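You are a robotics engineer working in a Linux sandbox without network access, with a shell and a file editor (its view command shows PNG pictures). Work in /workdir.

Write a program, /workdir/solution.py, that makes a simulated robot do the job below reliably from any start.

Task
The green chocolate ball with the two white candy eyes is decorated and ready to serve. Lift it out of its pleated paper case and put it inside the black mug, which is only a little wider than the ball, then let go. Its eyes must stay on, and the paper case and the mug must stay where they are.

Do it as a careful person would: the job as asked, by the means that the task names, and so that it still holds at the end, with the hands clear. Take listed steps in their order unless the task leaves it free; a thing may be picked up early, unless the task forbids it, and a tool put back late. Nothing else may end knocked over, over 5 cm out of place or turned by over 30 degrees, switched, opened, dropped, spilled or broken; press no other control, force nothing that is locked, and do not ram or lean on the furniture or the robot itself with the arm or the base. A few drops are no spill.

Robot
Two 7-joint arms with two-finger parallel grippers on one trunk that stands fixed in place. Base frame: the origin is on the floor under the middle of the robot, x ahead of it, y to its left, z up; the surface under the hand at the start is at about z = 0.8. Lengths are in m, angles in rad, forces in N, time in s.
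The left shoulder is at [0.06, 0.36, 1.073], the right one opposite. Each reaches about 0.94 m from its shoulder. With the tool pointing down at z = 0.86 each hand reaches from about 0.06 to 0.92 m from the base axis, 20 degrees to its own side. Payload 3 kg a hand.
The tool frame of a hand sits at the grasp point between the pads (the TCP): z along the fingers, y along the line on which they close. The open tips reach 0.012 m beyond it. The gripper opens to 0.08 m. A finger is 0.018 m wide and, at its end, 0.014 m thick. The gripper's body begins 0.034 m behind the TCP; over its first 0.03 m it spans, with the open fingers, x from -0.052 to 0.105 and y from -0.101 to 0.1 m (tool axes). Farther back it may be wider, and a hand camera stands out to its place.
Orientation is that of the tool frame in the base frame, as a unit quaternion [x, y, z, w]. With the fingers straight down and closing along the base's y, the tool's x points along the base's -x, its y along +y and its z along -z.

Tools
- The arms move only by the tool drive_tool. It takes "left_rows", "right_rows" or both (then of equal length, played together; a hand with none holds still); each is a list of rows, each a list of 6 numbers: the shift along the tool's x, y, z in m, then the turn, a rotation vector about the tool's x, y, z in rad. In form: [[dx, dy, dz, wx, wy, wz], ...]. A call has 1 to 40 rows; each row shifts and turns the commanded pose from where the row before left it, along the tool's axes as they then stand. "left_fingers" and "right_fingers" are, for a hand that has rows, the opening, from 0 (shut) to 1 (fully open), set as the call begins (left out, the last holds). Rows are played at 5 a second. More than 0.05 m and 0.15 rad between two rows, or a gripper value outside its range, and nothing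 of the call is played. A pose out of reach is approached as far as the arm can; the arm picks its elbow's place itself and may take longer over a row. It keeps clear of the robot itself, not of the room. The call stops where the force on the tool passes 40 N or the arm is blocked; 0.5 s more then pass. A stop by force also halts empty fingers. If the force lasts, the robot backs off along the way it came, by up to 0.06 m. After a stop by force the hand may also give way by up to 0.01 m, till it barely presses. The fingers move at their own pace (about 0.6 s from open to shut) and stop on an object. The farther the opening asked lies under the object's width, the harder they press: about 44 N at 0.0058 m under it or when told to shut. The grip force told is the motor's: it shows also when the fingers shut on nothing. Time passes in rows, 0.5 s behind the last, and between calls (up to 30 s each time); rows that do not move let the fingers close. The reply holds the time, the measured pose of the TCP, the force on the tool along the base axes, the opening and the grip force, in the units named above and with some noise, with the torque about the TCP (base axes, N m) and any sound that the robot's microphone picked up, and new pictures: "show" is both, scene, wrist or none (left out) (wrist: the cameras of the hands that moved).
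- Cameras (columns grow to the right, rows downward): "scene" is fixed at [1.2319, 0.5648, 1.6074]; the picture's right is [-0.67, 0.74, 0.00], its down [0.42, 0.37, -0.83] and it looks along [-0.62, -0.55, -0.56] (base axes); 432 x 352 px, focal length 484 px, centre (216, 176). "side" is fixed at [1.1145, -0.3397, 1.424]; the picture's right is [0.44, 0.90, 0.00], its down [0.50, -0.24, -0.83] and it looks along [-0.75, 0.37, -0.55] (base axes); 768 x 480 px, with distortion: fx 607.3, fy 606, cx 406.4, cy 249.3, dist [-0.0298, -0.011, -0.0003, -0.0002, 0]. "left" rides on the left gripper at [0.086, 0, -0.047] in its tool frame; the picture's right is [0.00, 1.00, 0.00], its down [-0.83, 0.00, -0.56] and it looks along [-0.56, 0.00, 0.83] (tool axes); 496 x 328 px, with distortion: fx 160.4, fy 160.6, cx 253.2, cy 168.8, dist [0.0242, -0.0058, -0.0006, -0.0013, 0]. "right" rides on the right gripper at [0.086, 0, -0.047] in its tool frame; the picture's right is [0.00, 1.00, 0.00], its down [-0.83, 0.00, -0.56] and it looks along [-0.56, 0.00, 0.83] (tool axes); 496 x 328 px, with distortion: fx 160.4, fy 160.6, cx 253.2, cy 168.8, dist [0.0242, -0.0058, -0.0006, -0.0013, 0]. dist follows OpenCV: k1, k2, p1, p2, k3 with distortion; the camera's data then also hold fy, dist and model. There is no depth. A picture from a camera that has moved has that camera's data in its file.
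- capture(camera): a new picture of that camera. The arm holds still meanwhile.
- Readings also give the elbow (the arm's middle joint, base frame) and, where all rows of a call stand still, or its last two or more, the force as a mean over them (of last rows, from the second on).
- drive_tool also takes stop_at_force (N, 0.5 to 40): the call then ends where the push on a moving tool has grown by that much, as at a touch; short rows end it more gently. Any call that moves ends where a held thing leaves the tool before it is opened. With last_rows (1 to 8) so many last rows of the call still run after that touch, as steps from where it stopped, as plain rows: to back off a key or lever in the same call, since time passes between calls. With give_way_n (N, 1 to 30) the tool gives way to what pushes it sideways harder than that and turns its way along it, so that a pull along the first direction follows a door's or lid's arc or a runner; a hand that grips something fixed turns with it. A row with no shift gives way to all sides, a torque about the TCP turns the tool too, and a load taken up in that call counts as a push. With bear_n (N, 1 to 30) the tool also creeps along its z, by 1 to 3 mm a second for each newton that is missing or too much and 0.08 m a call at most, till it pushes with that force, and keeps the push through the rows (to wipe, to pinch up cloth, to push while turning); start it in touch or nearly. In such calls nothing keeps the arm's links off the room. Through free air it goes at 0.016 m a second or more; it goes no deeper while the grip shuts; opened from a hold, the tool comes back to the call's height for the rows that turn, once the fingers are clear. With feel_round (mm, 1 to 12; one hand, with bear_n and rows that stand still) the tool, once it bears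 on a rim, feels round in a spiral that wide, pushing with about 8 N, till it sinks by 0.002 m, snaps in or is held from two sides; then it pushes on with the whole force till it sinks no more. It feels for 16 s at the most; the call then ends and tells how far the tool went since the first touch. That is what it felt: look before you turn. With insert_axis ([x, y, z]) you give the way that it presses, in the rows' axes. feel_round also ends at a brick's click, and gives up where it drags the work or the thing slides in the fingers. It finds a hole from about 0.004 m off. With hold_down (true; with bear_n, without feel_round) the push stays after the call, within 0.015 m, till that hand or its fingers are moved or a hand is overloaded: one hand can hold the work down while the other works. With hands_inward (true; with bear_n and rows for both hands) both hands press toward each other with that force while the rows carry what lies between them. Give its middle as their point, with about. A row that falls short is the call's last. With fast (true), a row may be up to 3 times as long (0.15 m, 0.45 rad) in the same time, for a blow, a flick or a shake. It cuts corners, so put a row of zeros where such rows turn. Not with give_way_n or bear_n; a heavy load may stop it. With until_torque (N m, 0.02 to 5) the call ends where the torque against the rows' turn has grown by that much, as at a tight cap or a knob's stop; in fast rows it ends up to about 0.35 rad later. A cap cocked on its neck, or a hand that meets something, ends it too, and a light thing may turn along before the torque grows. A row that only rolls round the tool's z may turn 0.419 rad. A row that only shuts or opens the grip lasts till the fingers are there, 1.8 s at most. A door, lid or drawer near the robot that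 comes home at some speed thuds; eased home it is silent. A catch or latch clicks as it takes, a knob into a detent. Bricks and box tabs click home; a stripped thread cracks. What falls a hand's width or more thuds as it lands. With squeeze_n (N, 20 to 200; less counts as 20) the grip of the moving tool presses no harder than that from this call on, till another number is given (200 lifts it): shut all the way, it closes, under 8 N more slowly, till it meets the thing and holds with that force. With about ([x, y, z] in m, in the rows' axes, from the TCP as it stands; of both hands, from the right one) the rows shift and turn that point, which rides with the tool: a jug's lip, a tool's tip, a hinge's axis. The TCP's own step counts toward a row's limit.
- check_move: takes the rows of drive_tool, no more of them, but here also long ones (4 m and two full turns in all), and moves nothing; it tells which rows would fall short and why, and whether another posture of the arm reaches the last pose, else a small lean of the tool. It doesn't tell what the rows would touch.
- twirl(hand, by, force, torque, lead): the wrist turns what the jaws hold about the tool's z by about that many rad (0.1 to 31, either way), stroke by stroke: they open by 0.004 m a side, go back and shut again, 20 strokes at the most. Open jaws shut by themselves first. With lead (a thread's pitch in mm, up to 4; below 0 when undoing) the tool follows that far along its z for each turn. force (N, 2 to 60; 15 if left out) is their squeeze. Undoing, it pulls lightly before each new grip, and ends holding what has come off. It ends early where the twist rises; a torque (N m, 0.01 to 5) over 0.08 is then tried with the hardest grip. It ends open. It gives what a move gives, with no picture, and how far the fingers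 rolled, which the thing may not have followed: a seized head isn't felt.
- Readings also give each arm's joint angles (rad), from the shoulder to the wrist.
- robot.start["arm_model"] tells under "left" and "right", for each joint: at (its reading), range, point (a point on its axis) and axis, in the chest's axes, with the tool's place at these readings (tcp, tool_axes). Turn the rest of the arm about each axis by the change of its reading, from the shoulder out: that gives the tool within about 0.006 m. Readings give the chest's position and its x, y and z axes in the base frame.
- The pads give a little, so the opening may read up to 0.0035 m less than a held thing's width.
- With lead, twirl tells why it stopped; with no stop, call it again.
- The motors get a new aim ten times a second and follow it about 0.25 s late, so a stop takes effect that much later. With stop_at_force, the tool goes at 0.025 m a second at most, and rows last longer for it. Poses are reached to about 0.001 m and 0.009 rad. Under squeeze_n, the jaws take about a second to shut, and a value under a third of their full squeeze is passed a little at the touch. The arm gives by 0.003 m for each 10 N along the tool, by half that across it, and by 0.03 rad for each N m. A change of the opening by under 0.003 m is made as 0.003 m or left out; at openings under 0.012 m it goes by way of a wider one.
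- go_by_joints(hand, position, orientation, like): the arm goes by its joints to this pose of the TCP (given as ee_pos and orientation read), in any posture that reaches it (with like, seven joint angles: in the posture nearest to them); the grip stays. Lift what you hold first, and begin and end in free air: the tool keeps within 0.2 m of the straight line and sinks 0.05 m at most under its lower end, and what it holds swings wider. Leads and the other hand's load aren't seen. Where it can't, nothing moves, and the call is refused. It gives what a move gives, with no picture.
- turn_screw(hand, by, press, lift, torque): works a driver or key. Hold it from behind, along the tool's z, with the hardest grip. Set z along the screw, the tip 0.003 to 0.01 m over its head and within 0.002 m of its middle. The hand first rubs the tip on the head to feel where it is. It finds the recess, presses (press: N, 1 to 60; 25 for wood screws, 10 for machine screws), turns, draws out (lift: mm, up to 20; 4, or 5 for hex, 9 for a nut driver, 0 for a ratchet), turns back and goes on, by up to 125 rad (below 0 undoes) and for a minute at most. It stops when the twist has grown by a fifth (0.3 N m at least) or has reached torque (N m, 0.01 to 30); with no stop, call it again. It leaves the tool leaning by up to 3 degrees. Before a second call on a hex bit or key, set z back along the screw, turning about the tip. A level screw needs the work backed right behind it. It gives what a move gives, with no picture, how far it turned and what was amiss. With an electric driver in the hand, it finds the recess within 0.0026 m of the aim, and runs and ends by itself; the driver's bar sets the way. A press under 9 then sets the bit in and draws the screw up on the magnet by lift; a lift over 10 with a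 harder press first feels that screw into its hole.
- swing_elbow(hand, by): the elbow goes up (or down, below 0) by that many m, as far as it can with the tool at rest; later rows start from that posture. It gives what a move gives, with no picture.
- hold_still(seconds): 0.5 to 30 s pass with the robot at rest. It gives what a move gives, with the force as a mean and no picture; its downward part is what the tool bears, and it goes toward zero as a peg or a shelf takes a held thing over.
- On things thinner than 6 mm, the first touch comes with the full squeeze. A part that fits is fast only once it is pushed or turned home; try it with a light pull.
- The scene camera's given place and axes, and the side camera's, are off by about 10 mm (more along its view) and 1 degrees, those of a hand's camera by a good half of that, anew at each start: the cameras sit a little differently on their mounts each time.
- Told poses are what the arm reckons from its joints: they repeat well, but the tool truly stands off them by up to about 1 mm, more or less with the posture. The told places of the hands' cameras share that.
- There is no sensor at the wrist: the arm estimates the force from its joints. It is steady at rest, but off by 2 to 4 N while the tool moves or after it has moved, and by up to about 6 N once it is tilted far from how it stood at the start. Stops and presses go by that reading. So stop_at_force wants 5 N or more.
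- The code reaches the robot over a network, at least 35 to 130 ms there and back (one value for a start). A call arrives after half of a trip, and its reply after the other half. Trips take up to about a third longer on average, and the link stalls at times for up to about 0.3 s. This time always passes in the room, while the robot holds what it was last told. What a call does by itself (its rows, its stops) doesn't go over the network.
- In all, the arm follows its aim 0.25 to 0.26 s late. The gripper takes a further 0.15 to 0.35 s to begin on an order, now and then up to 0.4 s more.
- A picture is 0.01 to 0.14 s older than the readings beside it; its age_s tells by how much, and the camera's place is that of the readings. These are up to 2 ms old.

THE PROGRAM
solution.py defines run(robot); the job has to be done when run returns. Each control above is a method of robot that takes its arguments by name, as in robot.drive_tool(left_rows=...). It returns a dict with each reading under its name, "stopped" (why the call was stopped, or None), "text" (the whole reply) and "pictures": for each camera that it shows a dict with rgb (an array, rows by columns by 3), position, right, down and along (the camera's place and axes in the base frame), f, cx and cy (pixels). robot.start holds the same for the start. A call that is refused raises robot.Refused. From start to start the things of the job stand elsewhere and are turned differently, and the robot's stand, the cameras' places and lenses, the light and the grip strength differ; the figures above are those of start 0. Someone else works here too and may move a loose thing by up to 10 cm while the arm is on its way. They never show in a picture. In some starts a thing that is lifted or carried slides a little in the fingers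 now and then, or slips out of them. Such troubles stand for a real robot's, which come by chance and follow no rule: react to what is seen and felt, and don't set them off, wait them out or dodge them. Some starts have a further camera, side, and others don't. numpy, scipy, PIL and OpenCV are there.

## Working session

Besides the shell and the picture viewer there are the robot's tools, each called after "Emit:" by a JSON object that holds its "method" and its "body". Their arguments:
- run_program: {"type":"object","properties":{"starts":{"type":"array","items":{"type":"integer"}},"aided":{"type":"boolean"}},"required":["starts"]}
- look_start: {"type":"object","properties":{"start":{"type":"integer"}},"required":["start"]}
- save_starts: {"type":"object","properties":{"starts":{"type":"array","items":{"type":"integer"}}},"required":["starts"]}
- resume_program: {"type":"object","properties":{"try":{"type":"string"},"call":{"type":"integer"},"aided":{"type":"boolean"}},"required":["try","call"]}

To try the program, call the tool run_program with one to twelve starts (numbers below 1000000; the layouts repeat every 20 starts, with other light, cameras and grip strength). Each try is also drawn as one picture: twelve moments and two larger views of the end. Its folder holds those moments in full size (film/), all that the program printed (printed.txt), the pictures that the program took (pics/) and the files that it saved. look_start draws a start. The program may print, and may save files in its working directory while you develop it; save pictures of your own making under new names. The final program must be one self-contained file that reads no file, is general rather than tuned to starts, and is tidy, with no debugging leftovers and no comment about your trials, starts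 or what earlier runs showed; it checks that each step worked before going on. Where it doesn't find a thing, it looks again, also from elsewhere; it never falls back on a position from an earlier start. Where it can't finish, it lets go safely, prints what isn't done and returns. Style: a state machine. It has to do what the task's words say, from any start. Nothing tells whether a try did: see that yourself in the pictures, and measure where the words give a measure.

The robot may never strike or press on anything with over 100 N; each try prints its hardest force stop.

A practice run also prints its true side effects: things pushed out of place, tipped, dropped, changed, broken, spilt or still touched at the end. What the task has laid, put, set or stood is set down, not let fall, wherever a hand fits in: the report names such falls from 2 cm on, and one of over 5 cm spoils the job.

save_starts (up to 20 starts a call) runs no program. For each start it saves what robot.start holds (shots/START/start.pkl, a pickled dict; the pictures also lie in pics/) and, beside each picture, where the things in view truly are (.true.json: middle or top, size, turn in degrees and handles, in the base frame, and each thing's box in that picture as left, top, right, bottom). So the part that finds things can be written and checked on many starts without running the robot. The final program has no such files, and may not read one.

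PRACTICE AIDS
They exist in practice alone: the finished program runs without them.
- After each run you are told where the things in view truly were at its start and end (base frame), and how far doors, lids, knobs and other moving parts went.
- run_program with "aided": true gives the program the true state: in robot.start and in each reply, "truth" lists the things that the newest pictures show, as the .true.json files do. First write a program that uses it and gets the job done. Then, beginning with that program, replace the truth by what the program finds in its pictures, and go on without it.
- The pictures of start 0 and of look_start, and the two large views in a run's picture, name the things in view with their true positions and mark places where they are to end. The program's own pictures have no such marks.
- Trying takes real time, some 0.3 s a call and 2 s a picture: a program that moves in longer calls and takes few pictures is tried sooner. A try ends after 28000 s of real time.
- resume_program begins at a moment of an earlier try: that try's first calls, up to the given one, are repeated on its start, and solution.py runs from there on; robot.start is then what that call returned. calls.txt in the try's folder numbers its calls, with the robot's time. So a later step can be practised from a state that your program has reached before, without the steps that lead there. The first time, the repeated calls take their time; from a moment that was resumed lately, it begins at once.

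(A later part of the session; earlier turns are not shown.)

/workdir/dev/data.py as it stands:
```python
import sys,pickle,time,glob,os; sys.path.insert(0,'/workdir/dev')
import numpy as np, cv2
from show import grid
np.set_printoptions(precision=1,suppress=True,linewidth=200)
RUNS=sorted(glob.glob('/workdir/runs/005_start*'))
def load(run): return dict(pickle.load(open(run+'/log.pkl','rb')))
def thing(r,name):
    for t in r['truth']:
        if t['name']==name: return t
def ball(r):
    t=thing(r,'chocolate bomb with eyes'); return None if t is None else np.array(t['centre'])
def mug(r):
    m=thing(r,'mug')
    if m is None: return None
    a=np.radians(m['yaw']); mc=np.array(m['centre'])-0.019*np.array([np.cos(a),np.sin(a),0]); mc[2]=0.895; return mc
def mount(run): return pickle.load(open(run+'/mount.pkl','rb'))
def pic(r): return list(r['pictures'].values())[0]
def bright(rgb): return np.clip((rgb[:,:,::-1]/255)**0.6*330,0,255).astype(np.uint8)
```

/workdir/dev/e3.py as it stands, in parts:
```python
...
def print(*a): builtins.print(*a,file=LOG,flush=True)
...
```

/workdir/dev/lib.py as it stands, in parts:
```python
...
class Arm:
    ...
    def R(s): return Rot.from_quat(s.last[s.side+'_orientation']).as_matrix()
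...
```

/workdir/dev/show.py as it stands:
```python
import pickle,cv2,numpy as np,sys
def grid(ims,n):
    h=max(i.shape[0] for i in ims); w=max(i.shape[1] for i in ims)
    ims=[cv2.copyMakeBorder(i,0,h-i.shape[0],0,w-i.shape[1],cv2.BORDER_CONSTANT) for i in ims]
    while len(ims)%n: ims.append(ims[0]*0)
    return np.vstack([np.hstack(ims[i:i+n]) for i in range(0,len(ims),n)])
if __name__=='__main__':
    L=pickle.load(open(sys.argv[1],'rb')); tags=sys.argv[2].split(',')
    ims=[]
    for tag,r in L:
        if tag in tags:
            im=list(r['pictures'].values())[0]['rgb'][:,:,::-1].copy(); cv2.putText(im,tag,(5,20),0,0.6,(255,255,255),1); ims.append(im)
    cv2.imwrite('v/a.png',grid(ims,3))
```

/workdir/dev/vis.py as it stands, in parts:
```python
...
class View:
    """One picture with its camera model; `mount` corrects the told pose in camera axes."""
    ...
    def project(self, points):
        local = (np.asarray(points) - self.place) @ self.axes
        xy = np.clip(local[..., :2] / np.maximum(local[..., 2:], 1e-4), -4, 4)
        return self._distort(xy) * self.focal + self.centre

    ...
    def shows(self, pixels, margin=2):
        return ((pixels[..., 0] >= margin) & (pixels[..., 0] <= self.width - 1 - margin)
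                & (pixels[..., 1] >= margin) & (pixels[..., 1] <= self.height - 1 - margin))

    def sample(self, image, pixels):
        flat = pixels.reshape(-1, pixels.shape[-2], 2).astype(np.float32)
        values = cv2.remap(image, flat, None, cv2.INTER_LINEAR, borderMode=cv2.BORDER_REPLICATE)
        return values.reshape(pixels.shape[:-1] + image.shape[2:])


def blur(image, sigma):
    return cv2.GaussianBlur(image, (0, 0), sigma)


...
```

View /workdir/v/a.png

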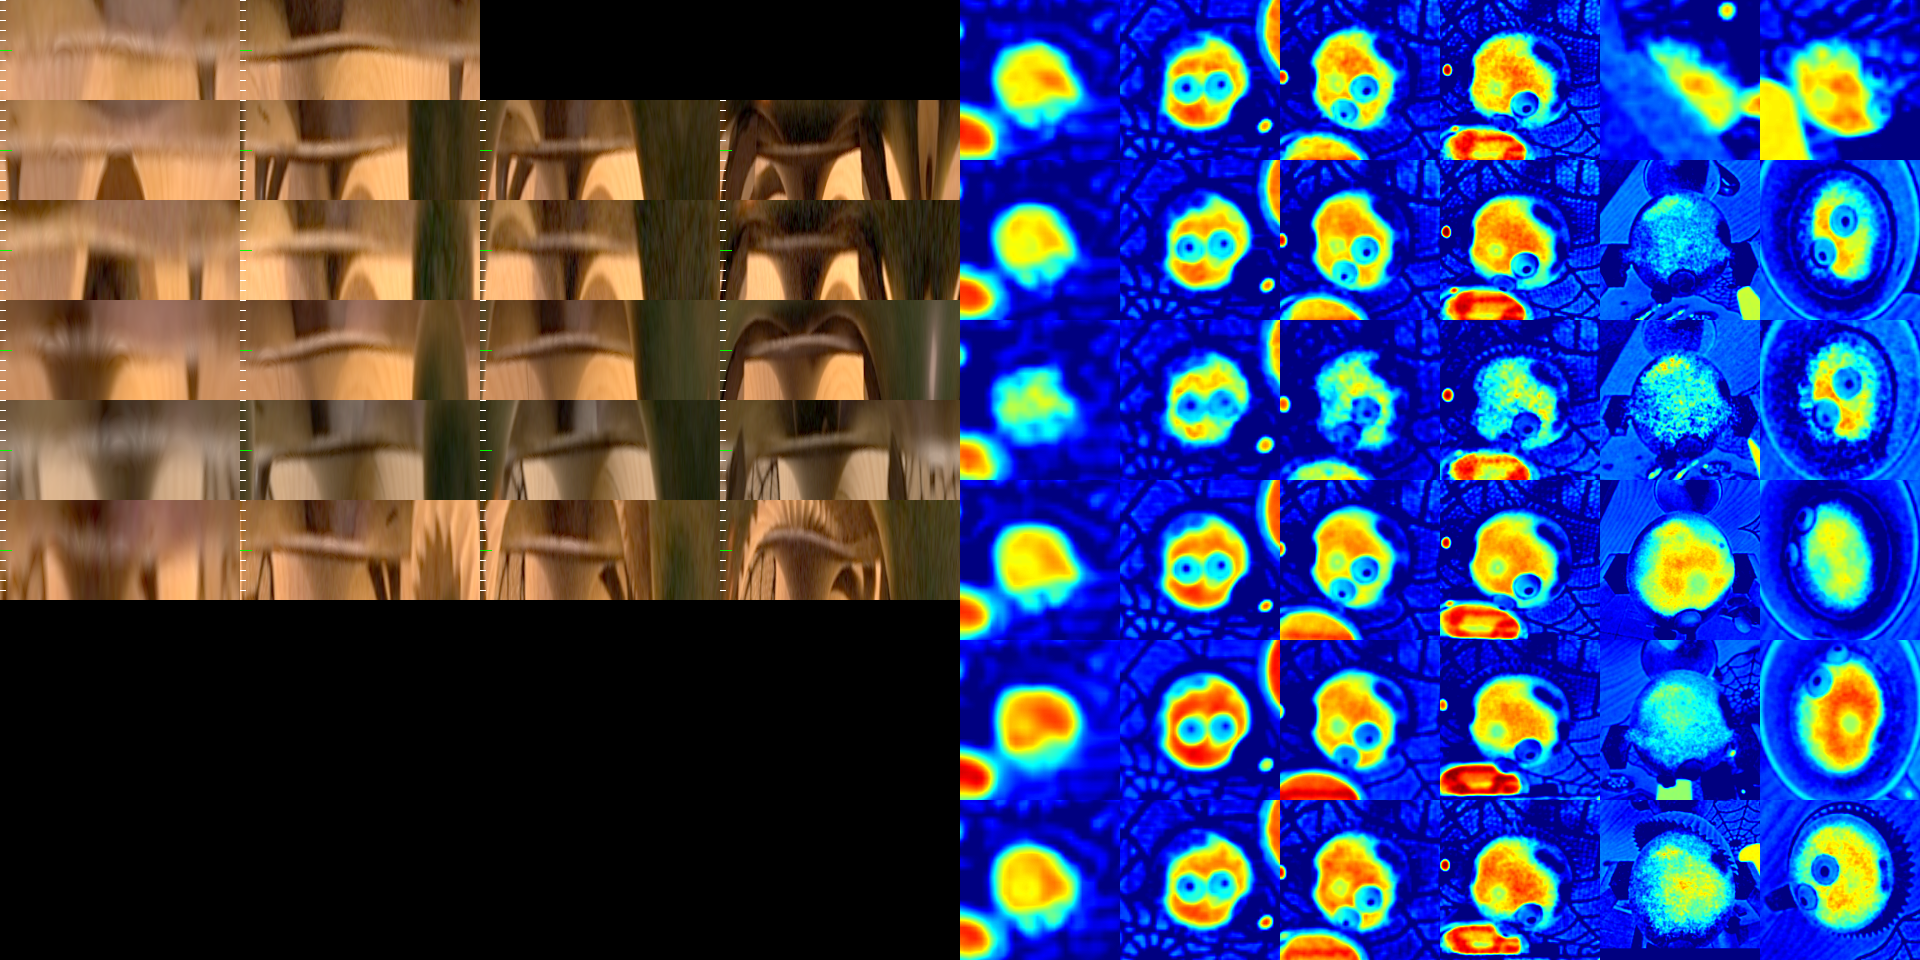

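```bash
cd /workdir; cat > dev/det.py <<'E'
from vis import *
from scipy.ndimage import maximum_filter
BALL_RADIUS = 0.032
MUG_RADIUS = 0.039
MUG_HEIGHT = 0.095
UP = np.array([0.0, 0.0, 1.0])
ANGLES = np.linspace(0, 2 * np.pi, 96, endpoint=False)
CIRCLE = np.column_stack([np.cos(ANGLES), np.sin(ANGLES), np.zeros_like(ANGLES)])


def unit(v):
    return v / np.linalg.norm(v, axis=-1, keepdims=True)


def prepare(view):
    rgb = blur(view.rgb, 0.7)
    red, green, total = rgb[..., 0], rgb[..., 1], rgb.sum(2)
    lit = red > np.median(red)
    expected = np.median(green[lit] / red[lit]) * red
    view.light = total / np.median(total[lit])
    view.shade = np.log(view.light + 0.05)
    view.green = ((green - expected) / (green + expected + 12) * np.clip(3 - 3 * view.light, 0, 1)).astype(np.float32)
    return view


def climb(score, start, axes, steps):
    """Coarse-to-fine grid search for the best score around `start` along `axes`."""
    axes = np.atleast_2d(axes)
    lattice = np.stack(np.meshgrid(*[np.arange(-4, 5)] * len(axes)), -1).reshape(-1, len(axes)) @ axes
    best = np.array(start, float)
    for step in steps:
        trials = best + step * lattice
        scores = score(trials)
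        best = trials[np.argmax(scores)]
    return best, scores.max()


def outline(view, centres, radius):
    """Pixels of the outlines of spheres, as (sphere, angle, 2)."""
    offset = np.atleast_2d(centres) - view.place
    along = unit(offset)
    right = unit(np.cross(view.axes[:, 1], along))
    down = np.cross(along, right)
    sine = np.minimum(radius / np.linalg.norm(offset, axis=1), 0.95)[:, None, None]
    across = right[:, None] * CIRCLE[:, :1] + down[:, None] * CIRCLE[:, 1:2]
    return view.project(view.place + along[:, None] * np.sqrt(1 - sine ** 2) + across * sine)


def pixel_size(view, point):
    return max((np.asarray(point) - view.place) @ view.axes[:, 2], 0.02) / view.focal[0]

P=dict(r=0.032,a=3.0,b=12.0,c=1.0,w=1.2)
def ball_fit(view, centres):
    band = max(P['w'] * pixel_size(view, centres[len(centres)//2]), 0.0008)
    inner, outer = outline(view, centres, P['r'] - band), outline(view, centres, P['r'] + band)
    step = view.sample(view.shade, outer) - view.sample(view.shade, inner)
    fade = view.sample(view.green, inner) - view.sample(view.green, outer)
    edge = np.tanh(P['a'] * np.maximum(step, -0.5 * step) + P['b'] * fade)
    spill = np.clip(view.sample(view.green, outline(view, centres, P['r'] + 2 * band)) * 8 - 0.3, 0, 1)
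    return ((edge - P['c'] * spill) * view.shows(outer)).mean(1)


def ball_colour(view, centres):
    inside = np.concatenate([outline(view, centres, k * BALL_RADIUS)[:, ::4] for k in (0.3, 0.6, 0.8)], 1)
    around = outline(view, centres, 1.25 * BALL_RADIUS)[:, ::2]
    level = lambda pixels: (np.clip(view.sample(view.green, pixels) * 10 - 0.2, 0, 1) * view.shows(pixels)).mean(1)
    return level(inside) - 0.7 * level(around)


def rim_fit(view, centres, hidden=None, Q=dict(r=0.0379, w=0.9, k=4)):
    band = max(Q['w'] * pixel_size(view, centres[len(centres)//2]), 0.0007)
    pixels = [view.project(centres[:, None] + (Q['r'] + k * band) * CIRCLE) for k in (-3, -1, 1)]
    inside, crest, outside = [view.sample(view.shade, p) for p in pixels]
    seen = view.shows(pixels[2])
    if hidden is not None:
        seen &= view.sample(hidden, pixels[1]) < 0.5
    ridge = np.tanh(Q['k'] * (2*crest - outside - inside)/2)
    return (ridge * seen).mean(1)
E
cat > dev/t4.py <<'E'
from data import *
import det; from det import *
D=[]
for run in RUNS:
    L=load(run); m=mount(run)
    D.append((run[-2:],L,{t:prepare(View(pic(r),m)) for t,r in L.items() if 'left' in r['pictures']}))
XY=np.eye(3)[:2]
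def test(verbose=False):
  out=[]
  for tag in ['c4','b15','b6','b0','lift','lift2','over','over2']:
    E=[];S=[]
    for s,L,V in D:
        if tag not in V or ball(L[tag]) is None: continue
        b=ball(L[tag]); v=V[tag]; R=Rot.from_quat(L[tag]['left_orientation']).as_matrix()
        held=tag in('lift','lift2','over','over2')
        if held and (s in ('21','22','24','27','32') or L[tag]['left_opening']<0.05): continue
        if held: c,sc=climb(lambda c:ball_fit(v,c),L[tag]['left_ee_pos']+R[:,2]*0.014,R.T[[0,2]],[0.0025,0.0008,0.0003])
        else:
            c,_=climb(lambda c:ball_colour(v,c),b+[0.01,-0.007,0],XY,[0.004,0.0015])
            c,sc=climb(lambda c:ball_fit(v,c),c,XY,[0.0015,0.0004])
        E.append(R.T@(c-b)*1e3); S.append(sc)
    E=np.array(E); out.append(f'{tag} {E.mean(0)} sd{E.std(0)} mx{np.abs(E).max():.1f} sc{min(S):.2f}')
  print(det.P,'\n   '+'\n   '.join(out))
if __name__=='__main__':
  test()
  for ch in [dict(b=4),dict(r=0.0312),dict(c=0)]:
    old=dict(det.P); det.P.update(ch); test(); det.P.update(old)
  for Q in [dict(r=0.0379, w=0.9, k=4),dict(r=0.0385, w=1.0, k=4)]:
    print(Q)
    for tag in ['c0','over','over2','in','up','up2']:
        E=[];S=[]
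        for s,L,V in D:
            if tag not in V or mug(L[tag]) is None: continue
            v=V[tag]; t=mug(L[tag]); R=Rot.from_quat(L[tag]['left_orientation']).as_matrix()
            c,sc=climb(lambda c:rim_fit(v,c,Q=Q),t+[0.003,-0.002,0],XY,[0.0015,0.0004])
            E.append(R.T@(c-t)*1e3); S.append(sc)
        E=np.array(E); print(f'   {tag} {np.median(E,0)} sd{E.std(0)} mx{np.abs(E).max():.1f} sc{min(S):.2f} {np.median(S):.2f}')
E
python3 dev/t4.py
```

```text
{'r': 0.032, 'a': 3.0, 'b': 12.0, 'c': 1.0, 'w': 1.2} 
   c4 [-0.1  0.6 -0.1] sd[0.7 0.8 0.3] mx1.9 sc0.81
   b15 [-0.4 -0.2  0. ] sd[0.9 0.6 0.1] mx1.8 sc0.82
   b6 [ 1.1  0.7 -0.1] sd[1.9 0.7 0.2] mx4.3 sc0.67
   b0 [-6.5 -3.2  0.3] sd[3.1 2.2 0.4] mx12.1 sc0.47
   lift [-1.  -0.2  1. ] sd[0.9 0.3 0.8] mx2.7 sc0.69
   lift2 [-1.4 -0.1  1.7] sd[2.8 0.4 2. ] mx6.0 sc0.68
   over [-3.5 -0.   2.4] sd[1.8 0.4 1.2] mx6.8 sc0.69
   over2 [-3.2 -0.4  2.4] sd[2.5 0.5 0.9] mx6.1 sc0.69
{'r': 0.032, 'a': 3.0, 'b': 4, 'c': 1.0, 'w': 1.2} 
   c4 [ 0.4 -1.   0.2] sd[1.  1.3 0.4] mx2.4 sc0.69
   b15 [ 0.5  0.3 -0.1] sd[1.8 1.5 0.2] mx3.3 sc0.63
   b6 [ 1.2  1.4 -0.1] sd[2.2 0.9 0.2] mx4.8 sc0.66
   b0 [-5.2 -2.6  0.3] sd[2.9 2.3 0.4] mx11.7 sc0.43
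   lift [-1.3 -0.2  0.5] sd[0.9 0.3 0.4] mx2.7 sc0.67
   lift2 [-1.7 -0.1  1. ] sd[1.4 0.4 1. ] mx3.8 sc0.66
   over [-2.6 -0.   2. ] sd[0.6 0.4 0.8] mx3.5 sc0.70
   over2 [-3.  -0.4  2.4] sd[2.3 0.5 1.2] mx5.2 sc0.66
{'r': 0.0312, 'a': 3.0, 'b': 12.0, 'c': 1.0, 'w': 1.2} 
   c4 [ 0.5 -0.3  0.2] sd[0.9 1.1 0.4] mx2.3 sc0.84
   b15 [-0.3  0.6  0. ] sd[0.9 0.9 0.1] mx2.5 sc0.81
   b6 [ 0.1  1.4 -0. ] sd[1.1 0.5 0.1] mx2.0 sc0.72
   b0 [-4.9 -3.7  0.3] sd[3.6 4.2 0.4] mx14.8 sc0.46
   lift [ 1.2 -0.2 -0.6] sd[0.9 0.3 0.8] mx2.6 sc0.70
   lift2 [ 1.1 -0.1  0. ] sd[2.6 0.4 2. ] mx6.0 sc0.68
   over [-0.5 -0.   0.4] sd[2.1 0.4 0.7] mx4.7 sc0.75
   over2 [-0.5 -0.4  0.5] sd[2.5 0.5 0.8] mx3.6 sc0.69
{'r': 0.032, 'a': 3.0, 'b': 12.0, 'c': 0, 'w': 1.2} 
   c4 [-0.1  0.6 -0.1] sd[0.7 0.8 0.3] mx1.9 sc0.81
   b15 [-0.4 -0.2  0. ] sd[0.9 0.6 0.1] mx1.8 sc0.82
   b6 [ 0.2  0.5 -0. ] sd[1.3 0.7 0.1] mx2.7 sc0.70
   b0 [-6.1 -2.6  0.3] sd[3.2 1.6 0.4] mx12.1 sc0.52
   lift [-1.3 -0.2  1.6] sd[1.4 0.3 2.1] mx6.6 sc0.73
   lift2 [-2.9 -0.1  1.5] sd[2.7 0.4 1.6] mx6.8 sc0.71
   over [-3.5 -0.   2.4] sd[1.8 0.4 1.2] mx6.8 sc0.69
   over2 [-3.2 -0.4  2.4] sd[2.5 0.5 0.9] mx6.1 sc0.69
{'r': 0.0379, 'w': 0.9, 'k': 4}
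   c0 [-0.2 -0.5 -0. ] sd[1.  1.4 0.1] mx2.4 sc0.28 0.45
   over [-0.4  0.5  0. ] sd[1.1 1.1 0. ] mx2.2 sc0.25 0.48
   over2 [-0.1  0.4  0. ] sd[1.2 1.1 0. ] mx2.5 sc0.20 0.36
   in [-1.1 -0.4  0. ] sd[0.9 1.4 0. ] mx2.4 sc0.19 0.33
   up [-0.8  0.1  0. ] sd[0.8 2.  0. ] mx5.5 sc0.21 0.52
   up2 [-0.7 -0.3 -0. ] sd[1.7 2.8 0. ] mx6.6 sc0.24 0.55
{'r': 0.0385, 'w': 1.0, 'k': 4}
   c0 [-0.5 -0.9 -0. ] sd[1.  1.6 0.1] mx2.7 sc0.33 0.46
   over [-1.   0.6  0. ] sd[1.  1.9 0. ] mx4.4 sc0.18 0.40
   over2 [-1.2  0.7 -0. ] sd[0.7 1.6 0. ] mx4.4 sc0.17 0.31
   in [-1.9 -0.3  0. ] sd[0.8 1.6 0. ] mx3.4 sc0.17 0.33
   up [-1.2 -0.2 -0. ] sd[1.7 2.  0. ] mx5.0 sc0.17 0.49
   up2 [-0.3  0.4 -0. ] sd[1.6 2.6 0. ] mx6.5 sc0.23 0.43
```

```bash
cd /workdir; cat > dev/t5.py <<'E'
from t4 import *
ims=[]
for s,L,V in D:
    if s not in ('25','28','30','31','33','34'): continue
    for tag in ['lift','lift2','over','over2']:
        v=V[tag]; R=Rot.from_quat(L[tag]['left_orientation']).as_matrix()
        b=ball(L[tag])
        det.CIRCLE=np.column_stack([np.cos(np.linspace(0,6.283,400)),np.sin(np.linspace(0,6.283,400)),np.zeros(400)])
        px=np.stack([outline(v,b,r)[0] for r in np.linspace(0.026,0.038,96)])
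        im=bright(v.sample(v.rgb,px)*1.3); im[48,::8]=(255,255,0); ims.append(im)
cv2.imwrite('v/a.png',grid(ims,4))
E
python3 dev/t5.py
```

```text
(no output)
```

View /workdir/v/a.png

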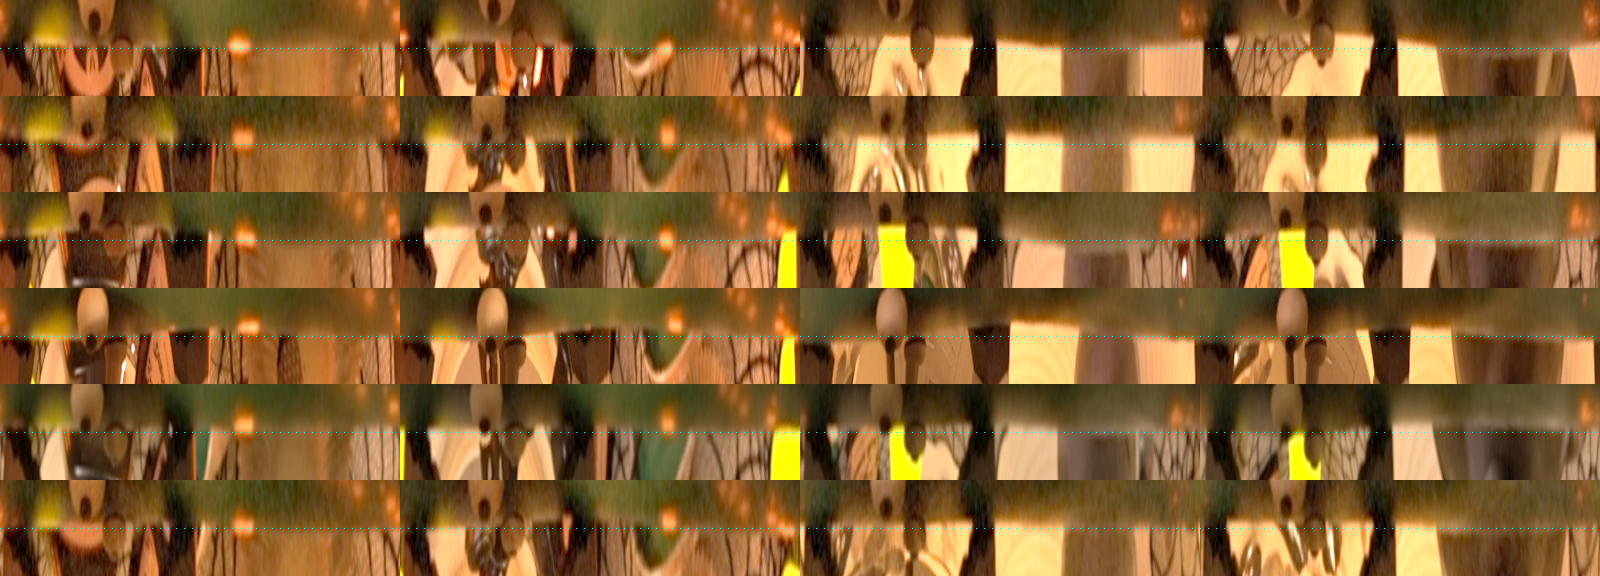

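```bash
cd /workdir; cat > dev/t6.py <<'E'
from t4 import *
def held_fit(v,L,tag):
    R=Rot.from_quat(L[tag]['left_orientation']).as_matrix(); g=L[tag]['left_ee_pos']+R[:,2]*0.014
    ray=unit(g-v.place); down=np.cross(ray,R[:,1])
    c,sc=climb(lambda c:ball_fit(v,c),g,[down,2*ray],[0.002,0.001])
    return climb(lambda c:ball_fit(v,c),c,[down,2.5*ray,R[:,1]],[0.0005,0.0002])
for ch in [dict(r=0.0311,b=4,w=1.0),dict(r=0.0311,b=0,w=1.0,c=0),dict(r=0.0311,b=6,w=1.0,a=1.5,c=0),dict(r=0.0311,b=6,w=1.5,a=2,c=0)]:
  det.P.update(ch); print(det.P)
  for tag in ['lift','lift2','over','over2']:
    E=[];S=[]
    for s,L,V in D:
        if tag not in V or (s in ('21','22','24','27','32') or L[tag]['left_opening']<0.05): continue
        b=ball(L[tag]); v=V[tag]; R=Rot.from_quat(L[tag]['left_orientation']).as_matrix()
        c,sc=held_fit(v,L,tag); E.append(R.T@(c-b)*1e3); S.append(sc)
    E=np.array(E); print(f'   {tag} {E.mean(0)} sd{E.std(0)} mx{np.abs(E).max():.1f} sc{min(S):.2f}')
  for tag in ['c4','b15','b6']:
    E=[]
    for s,L,V in D:
        b=ball(L[tag]); v=V[tag]; R=Rot.from_quat(L[tag]['left_orientation']).as_matrix()
        c,_=climb(lambda c:ball_colour(v,c),b+[0.01,-0.007,0],XY,[0.004,0.0015])
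        c,sc=climb(lambda c:ball_fit(v,c),c,XY,[0.001,0.0004]); E.append(R.T@(c-b)*1e3)
    E=np.array(E); print(f'   {tag} {E.mean(0)} sd{E.std(0)} mx{np.abs(E).max():.1f}')
for s,L,V in D:
    if 'over2' not in V or s in ('21','22','24','27','32'): continue
    o=[]
    for tag in ['over','over2']:
        v=V[tag]; R=Rot.from_quat(L[tag]['left_orientation']).as_matrix(); t=mug(L[tag])
        c,_=held_fit(v,L,tag); hid=np.zeros(v.shade.shape,np.float32); cv2.fillConvexPoly(hid,np.int32(outline(v,c,0.034)[0]),1)
        m,sc=climb(lambda c:rim_fit(v,c,hid),t+[0.003,-0.002,0],XY,[0.0015,0.0004,0.0001])
        o.append((R.T@(m-t)*1e3,R.T@(m-c-(t-ball(L[tag])))*1e3))
    print(s,*[x for y in o for x in y])
E
python3 dev/t6.py
```

```text
{'r': 0.0311, 'a': 3.0, 'b': 4, 'c': 1.0, 'w': 1.0}
   lift [ 0.4  0.4 -0.9] sd[0.6 0.4 0.4] mx1.3 sc0.77
   lift2 [ 0.1  0.3 -0.4] sd[0.8 0.8 0.9] mx1.6 sc0.69
   over [0.  0.2 0.3] sd[1.5 0.6 0.9] mx3.0 sc0.74
   over2 [0.4 0.1 0.1] sd[1.9 0.4 1. ] mx2.7 sc0.74
   c4 [ 0.7 -0.1  0.3] sd[0.7 0.4 0.3] mx1.7
   b15 [ 0.2 -0.6 -0. ] sd[0.9 2.2 0.1] mx6.8
   b6 [-0.6  0.9  0. ] sd[1.6 0.9 0.2] mx5.3
{'r': 0.0311, 'a': 3.0, 'b': 0, 'c': 0, 'w': 1.0}
   lift [ 0.4  0.4 -0.9] sd[0.4 0.4 0.5] mx1.5 sc0.76
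   lift2 [ 0.3  0.4 -0.4] sd[0.5 0.9 1.2] mx1.9 sc0.68
   over [-0.3  0.3  0.2] sd[0.4 0.5 0.9] mx1.4 sc0.73
   over2 [0.  0.  0.1] sd[1.6 0.5 1.1] mx2.4 sc0.72
   c4 [ 1.  -0.3  0.4] sd[1.2 0.5 0.5] mx3.4
   b15 [ 1.2 -3.1 -0.1] sd[2.1 3.5 0.2] mx8.0
   b6 [-0.6 -0.2  0.1] sd[2.2 2.1 0.2] mx7.2
{'r': 0.0311, 'a': 1.5, 'b': 6, 'c': 0, 'w': 1.0}
   lift [ 0.7  0.4 -0.8] sd[1.  0.4 0.5] mx2.0 sc0.60
   lift2 [ 0.8  0.3 -0.5] sd[1.8 0.5 0.9] mx3.2 sc0.56
   over [0.  0.2 0.4] sd[1.5 0.6 0.8] mx2.9 sc0.57
   over2 [0.2 0.2 1.6] sd[3.1 0.6 4.9] mx12.3 sc0.46
   c4 [ 0.6 -0.3  0.3] sd[0.8 0.5 0.3] mx1.7
   b15 [ 0.2  0.2 -0. ] sd[1.2 1.1 0.1] mx2.4
   b6 [-1.2  0.8  0.1] sd[3.4 1.8 0.3] mx12.1
{'r': 0.0311, 'a': 2, 'b': 6, 'c': 0, 'w': 1.5}
   lift [ 0.3  0.5 -0.7] sd[0.8 0.4 0.4] mx2.0 sc0.74
   lift2 [ 0.2  0.4 -0.4] sd[1.7 0.5 1.2] mx3.6 sc0.67
   over [-0.1  0.2  0.5] sd[1.5 0.6 0.9] mx2.9 sc0.67
   over2 [0.2 0.4 0. ] sd[2.1 0.5 1.2] mx2.6 sc0.66
   c4 [ 0.6 -0.1  0.3] sd[0.6 0.5 0.2] mx1.7
   b15 [ 0.3  0.1 -0. ] sd[1.1 0.9 0.1] mx2.4
   b6 [-1.6  0.8  0.2] sd[5.1 1.6 0.5] mx18.5
25 [ 0.2  0.5 -0. ] [ 1.   0.3 -1.4] [-0.1  0.6  0. ] [ 1.3  0.1 -2. ]
28 [-1.4 -0.4 -0. ] [-0.9 -0.6 -0.9] [-1.5 -0.4  0. ] [ 0.8 -0.4 -0.5]
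30 [ 0.3 -2.   0. ] [-2.6 -2.1 -0.4] [ 0.2 -1.6  0. ] [-1.6 -2.  -0.3]
31 [-0.7  1.5  0. ] [-1.   0.1  1.2] [-0.9  0.6 -0. ] [-3.5 -0.8  1.7]
33 [ 1.8 -3.  -0. ] [ 3.9 -2.3 -1.4] [-2.3  1.6  0. ] [-0.4  1.5  0.7]
34 [ 0.9  1.2 -0. ] [1.  0.9 0.1] [ 0.8  1.5 -0. ] [-1.7  1.5  0. ]
```

```bash
cd /workdir; cat > dev/t7.py <<'E'
from t4 import *
def rim2(view, centres, hidden, r, w, k, a):
    band = max(w * pixel_size(view, centres[len(centres)//2]), 0.0006)
    pixels = [view.project(centres[:, None] + (r + j * band) * CIRCLE) for j in (-3,-1, 1)]
    crest, wall, outside = [view.sample(view.shade, p) for p in pixels]
    seen = view.shows(pixels[2])
    if hidden is not None: seen &= view.sample(hidden, pixels[1]) < 0.5
    return ((np.tanh(k*(outside-wall))+a*np.tanh(k*(crest-wall)))*seen).mean(1)
for Q in [(0.039,1.0,2,0),(0.039,0.8,2,0.5),(0.0395,1.0,2,0.5)]:
  print(Q)
  for tag in ['c0','over','over2','up2']:
    E=[];S=[]
    for s,L,V in D:
        if tag not in V or mug(L[tag]) is None or (tag=='up2' and s in('21','22','24','27','32','23')): continue
        v=V[tag]; t=mug(L[tag]); R=Rot.from_quat(L[tag]['left_orientation']).as_matrix()
        hid=np.zeros(v.shade.shape,np.float32)
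        if tag.startswith('over') and s!='23': cv2.fillConvexPoly(hid,np.int32(outline(v,ball(L[tag]),0.034)[0]),1)
        c,sc=climb(lambda c:rim2(v,c,hid,*Q),t+[0.002,-0.002,0],XY,[0.001,0.0003])
        E.append(R.T@(c-t)*1e3); S.append(sc)
    E=np.array(E); print(f'   {tag} x{E[:,0]} y{E[:,1]} sc{min(S):.2f}')
ims=[]
for s,L,V in D:
    if s in('30','33'):
        for tag in['over','up2']:
            v=V[tag]; px=v.project(mug(L[tag])+0.039*CIRCLE[::2]); c=px.mean(0); k=3.5
            M=np.array([[k,0,220-k*c[0]],[0,k,220-k*c[1]]]); im=cv2.warpAffine(bright(v.rgb),M,(440,440),flags=cv2.INTER_CUBIC)
            for p in px@M[:,:2].T+M[:,2]: cv2.circle(im,tuple(np.round(p).astype(int)),1,(255,255,0),-1)
            ims.append(im)
cv2.imwrite('v/a.png',grid(ims,4))
E
python3 dev/t7.py
```

```text
(0.039, 1.0, 2, 0)
   c0 x[-6.6 -5.7  2.9 -7.2 -5.7  3.2 -7.2 -5.  -2.4 -1.4 -7.2 -1.6] y[-0.7  1.7  0.7  0.   3.2 -6.3 -7.2 -1.  -6.9 -4.   1.7 -4.3] sc0.26
   over x[ 1.2  3.8  0.4 -4.3  3.1  1.7  2.4  2.3  0.8  2.8  0.7 -3.8] y[ 1.2  0.7  1.4  0.6  0.9 -0.9  0.  -1.8  1.8 -0.4  1.1  0.2] sc0.22
   over2 x[ 1.   3.5  1.9  1.7  1.5  1.1  2.   0.6  2.8 -0.  -3.6] y[ 1.8  1.3 -0.5  0.2  0.1 -0.4 -1.2  0.8 -0.4  1.2  1.2] sc0.24
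   up2 x[ 0.6 -0.2 -0.5 -2.4  0.2  1.2] y[ 4.1  6.1 -1.3 -1.8 -3.8  1.2] sc0.17
(0.039, 0.8, 2, 0.5)
   c0 x[-7.2 -6.9  2.6 -7.2 -6.6  1.3 -7.2 -5.  -2.8 -1.7 -7.2 -1.7] y[-1.4 -0.   0.3 -1.   3.2  3.2 -7.2 -2.  -6.9 -5.6 -1.8 -6.3] sc0.09
   over x[ 0.8  3.2 -0.3  1.4  2.4  0.8  1.2  1.9  0.5  2.4  0.3  2.4] y[ 1.5  0.8  1.2 -1.   0.8 -0.7 -0.  -1.8  1.6 -0.4  1.   1.2] sc0.32
   over2 x[ 0.5  3.4  1.4  1.2  0.7  0.6  1.4  0.2  2.4 -0.7  2.1] y[ 1.8  1.1 -0.9  0.6 -0.3 -0.4 -1.4  1.  -0.4  1.3  1.5] sc0.39
   up2 x[-0.7 -3.9 -0.1 -1.9 -0.3  0.8] y[ 0.3  3.4 -1.2 -1.3 -3.9  1.4] sc0.12
(0.0395, 1.0, 2, 0.5)
   c0 x[ 3.2 -7.2  3.2 -7.2 -6.3  1.4 -7.2 -5.7  3.2 -2.3 -7.2 -2. ] y[ 0.3 -0.4  0.4 -1.   3.2  3.2 -7.2 -1.4  3.2 -6.   0.8 -6.9] sc0.10
   over x[ 0.6  2.9 -0.5  1.2  2.   0.4  1.2  1.5  0.   2.1 -0.2  1.9] y[ 1.5  1.   0.9 -1.2  0.8 -0.6 -0.  -1.9  1.6 -0.5  1.   1.3] sc0.40
   over2 x[ 0.2  2.7  1.1  0.7  0.2  0.2  1.2 -0.2  1.8 -1.   1.7] y[ 2.   1.2 -0.7  0.7 -0.3 -0.3 -1.8  0.7 -0.3  1.5  1.5] sc0.42
   up2 x[-0.6 -1.3  0.2 -1.  -1.2  0.5] y[ 0.2 -0.5 -1.4 -0.3  0.5  1.6] sc0.24
```

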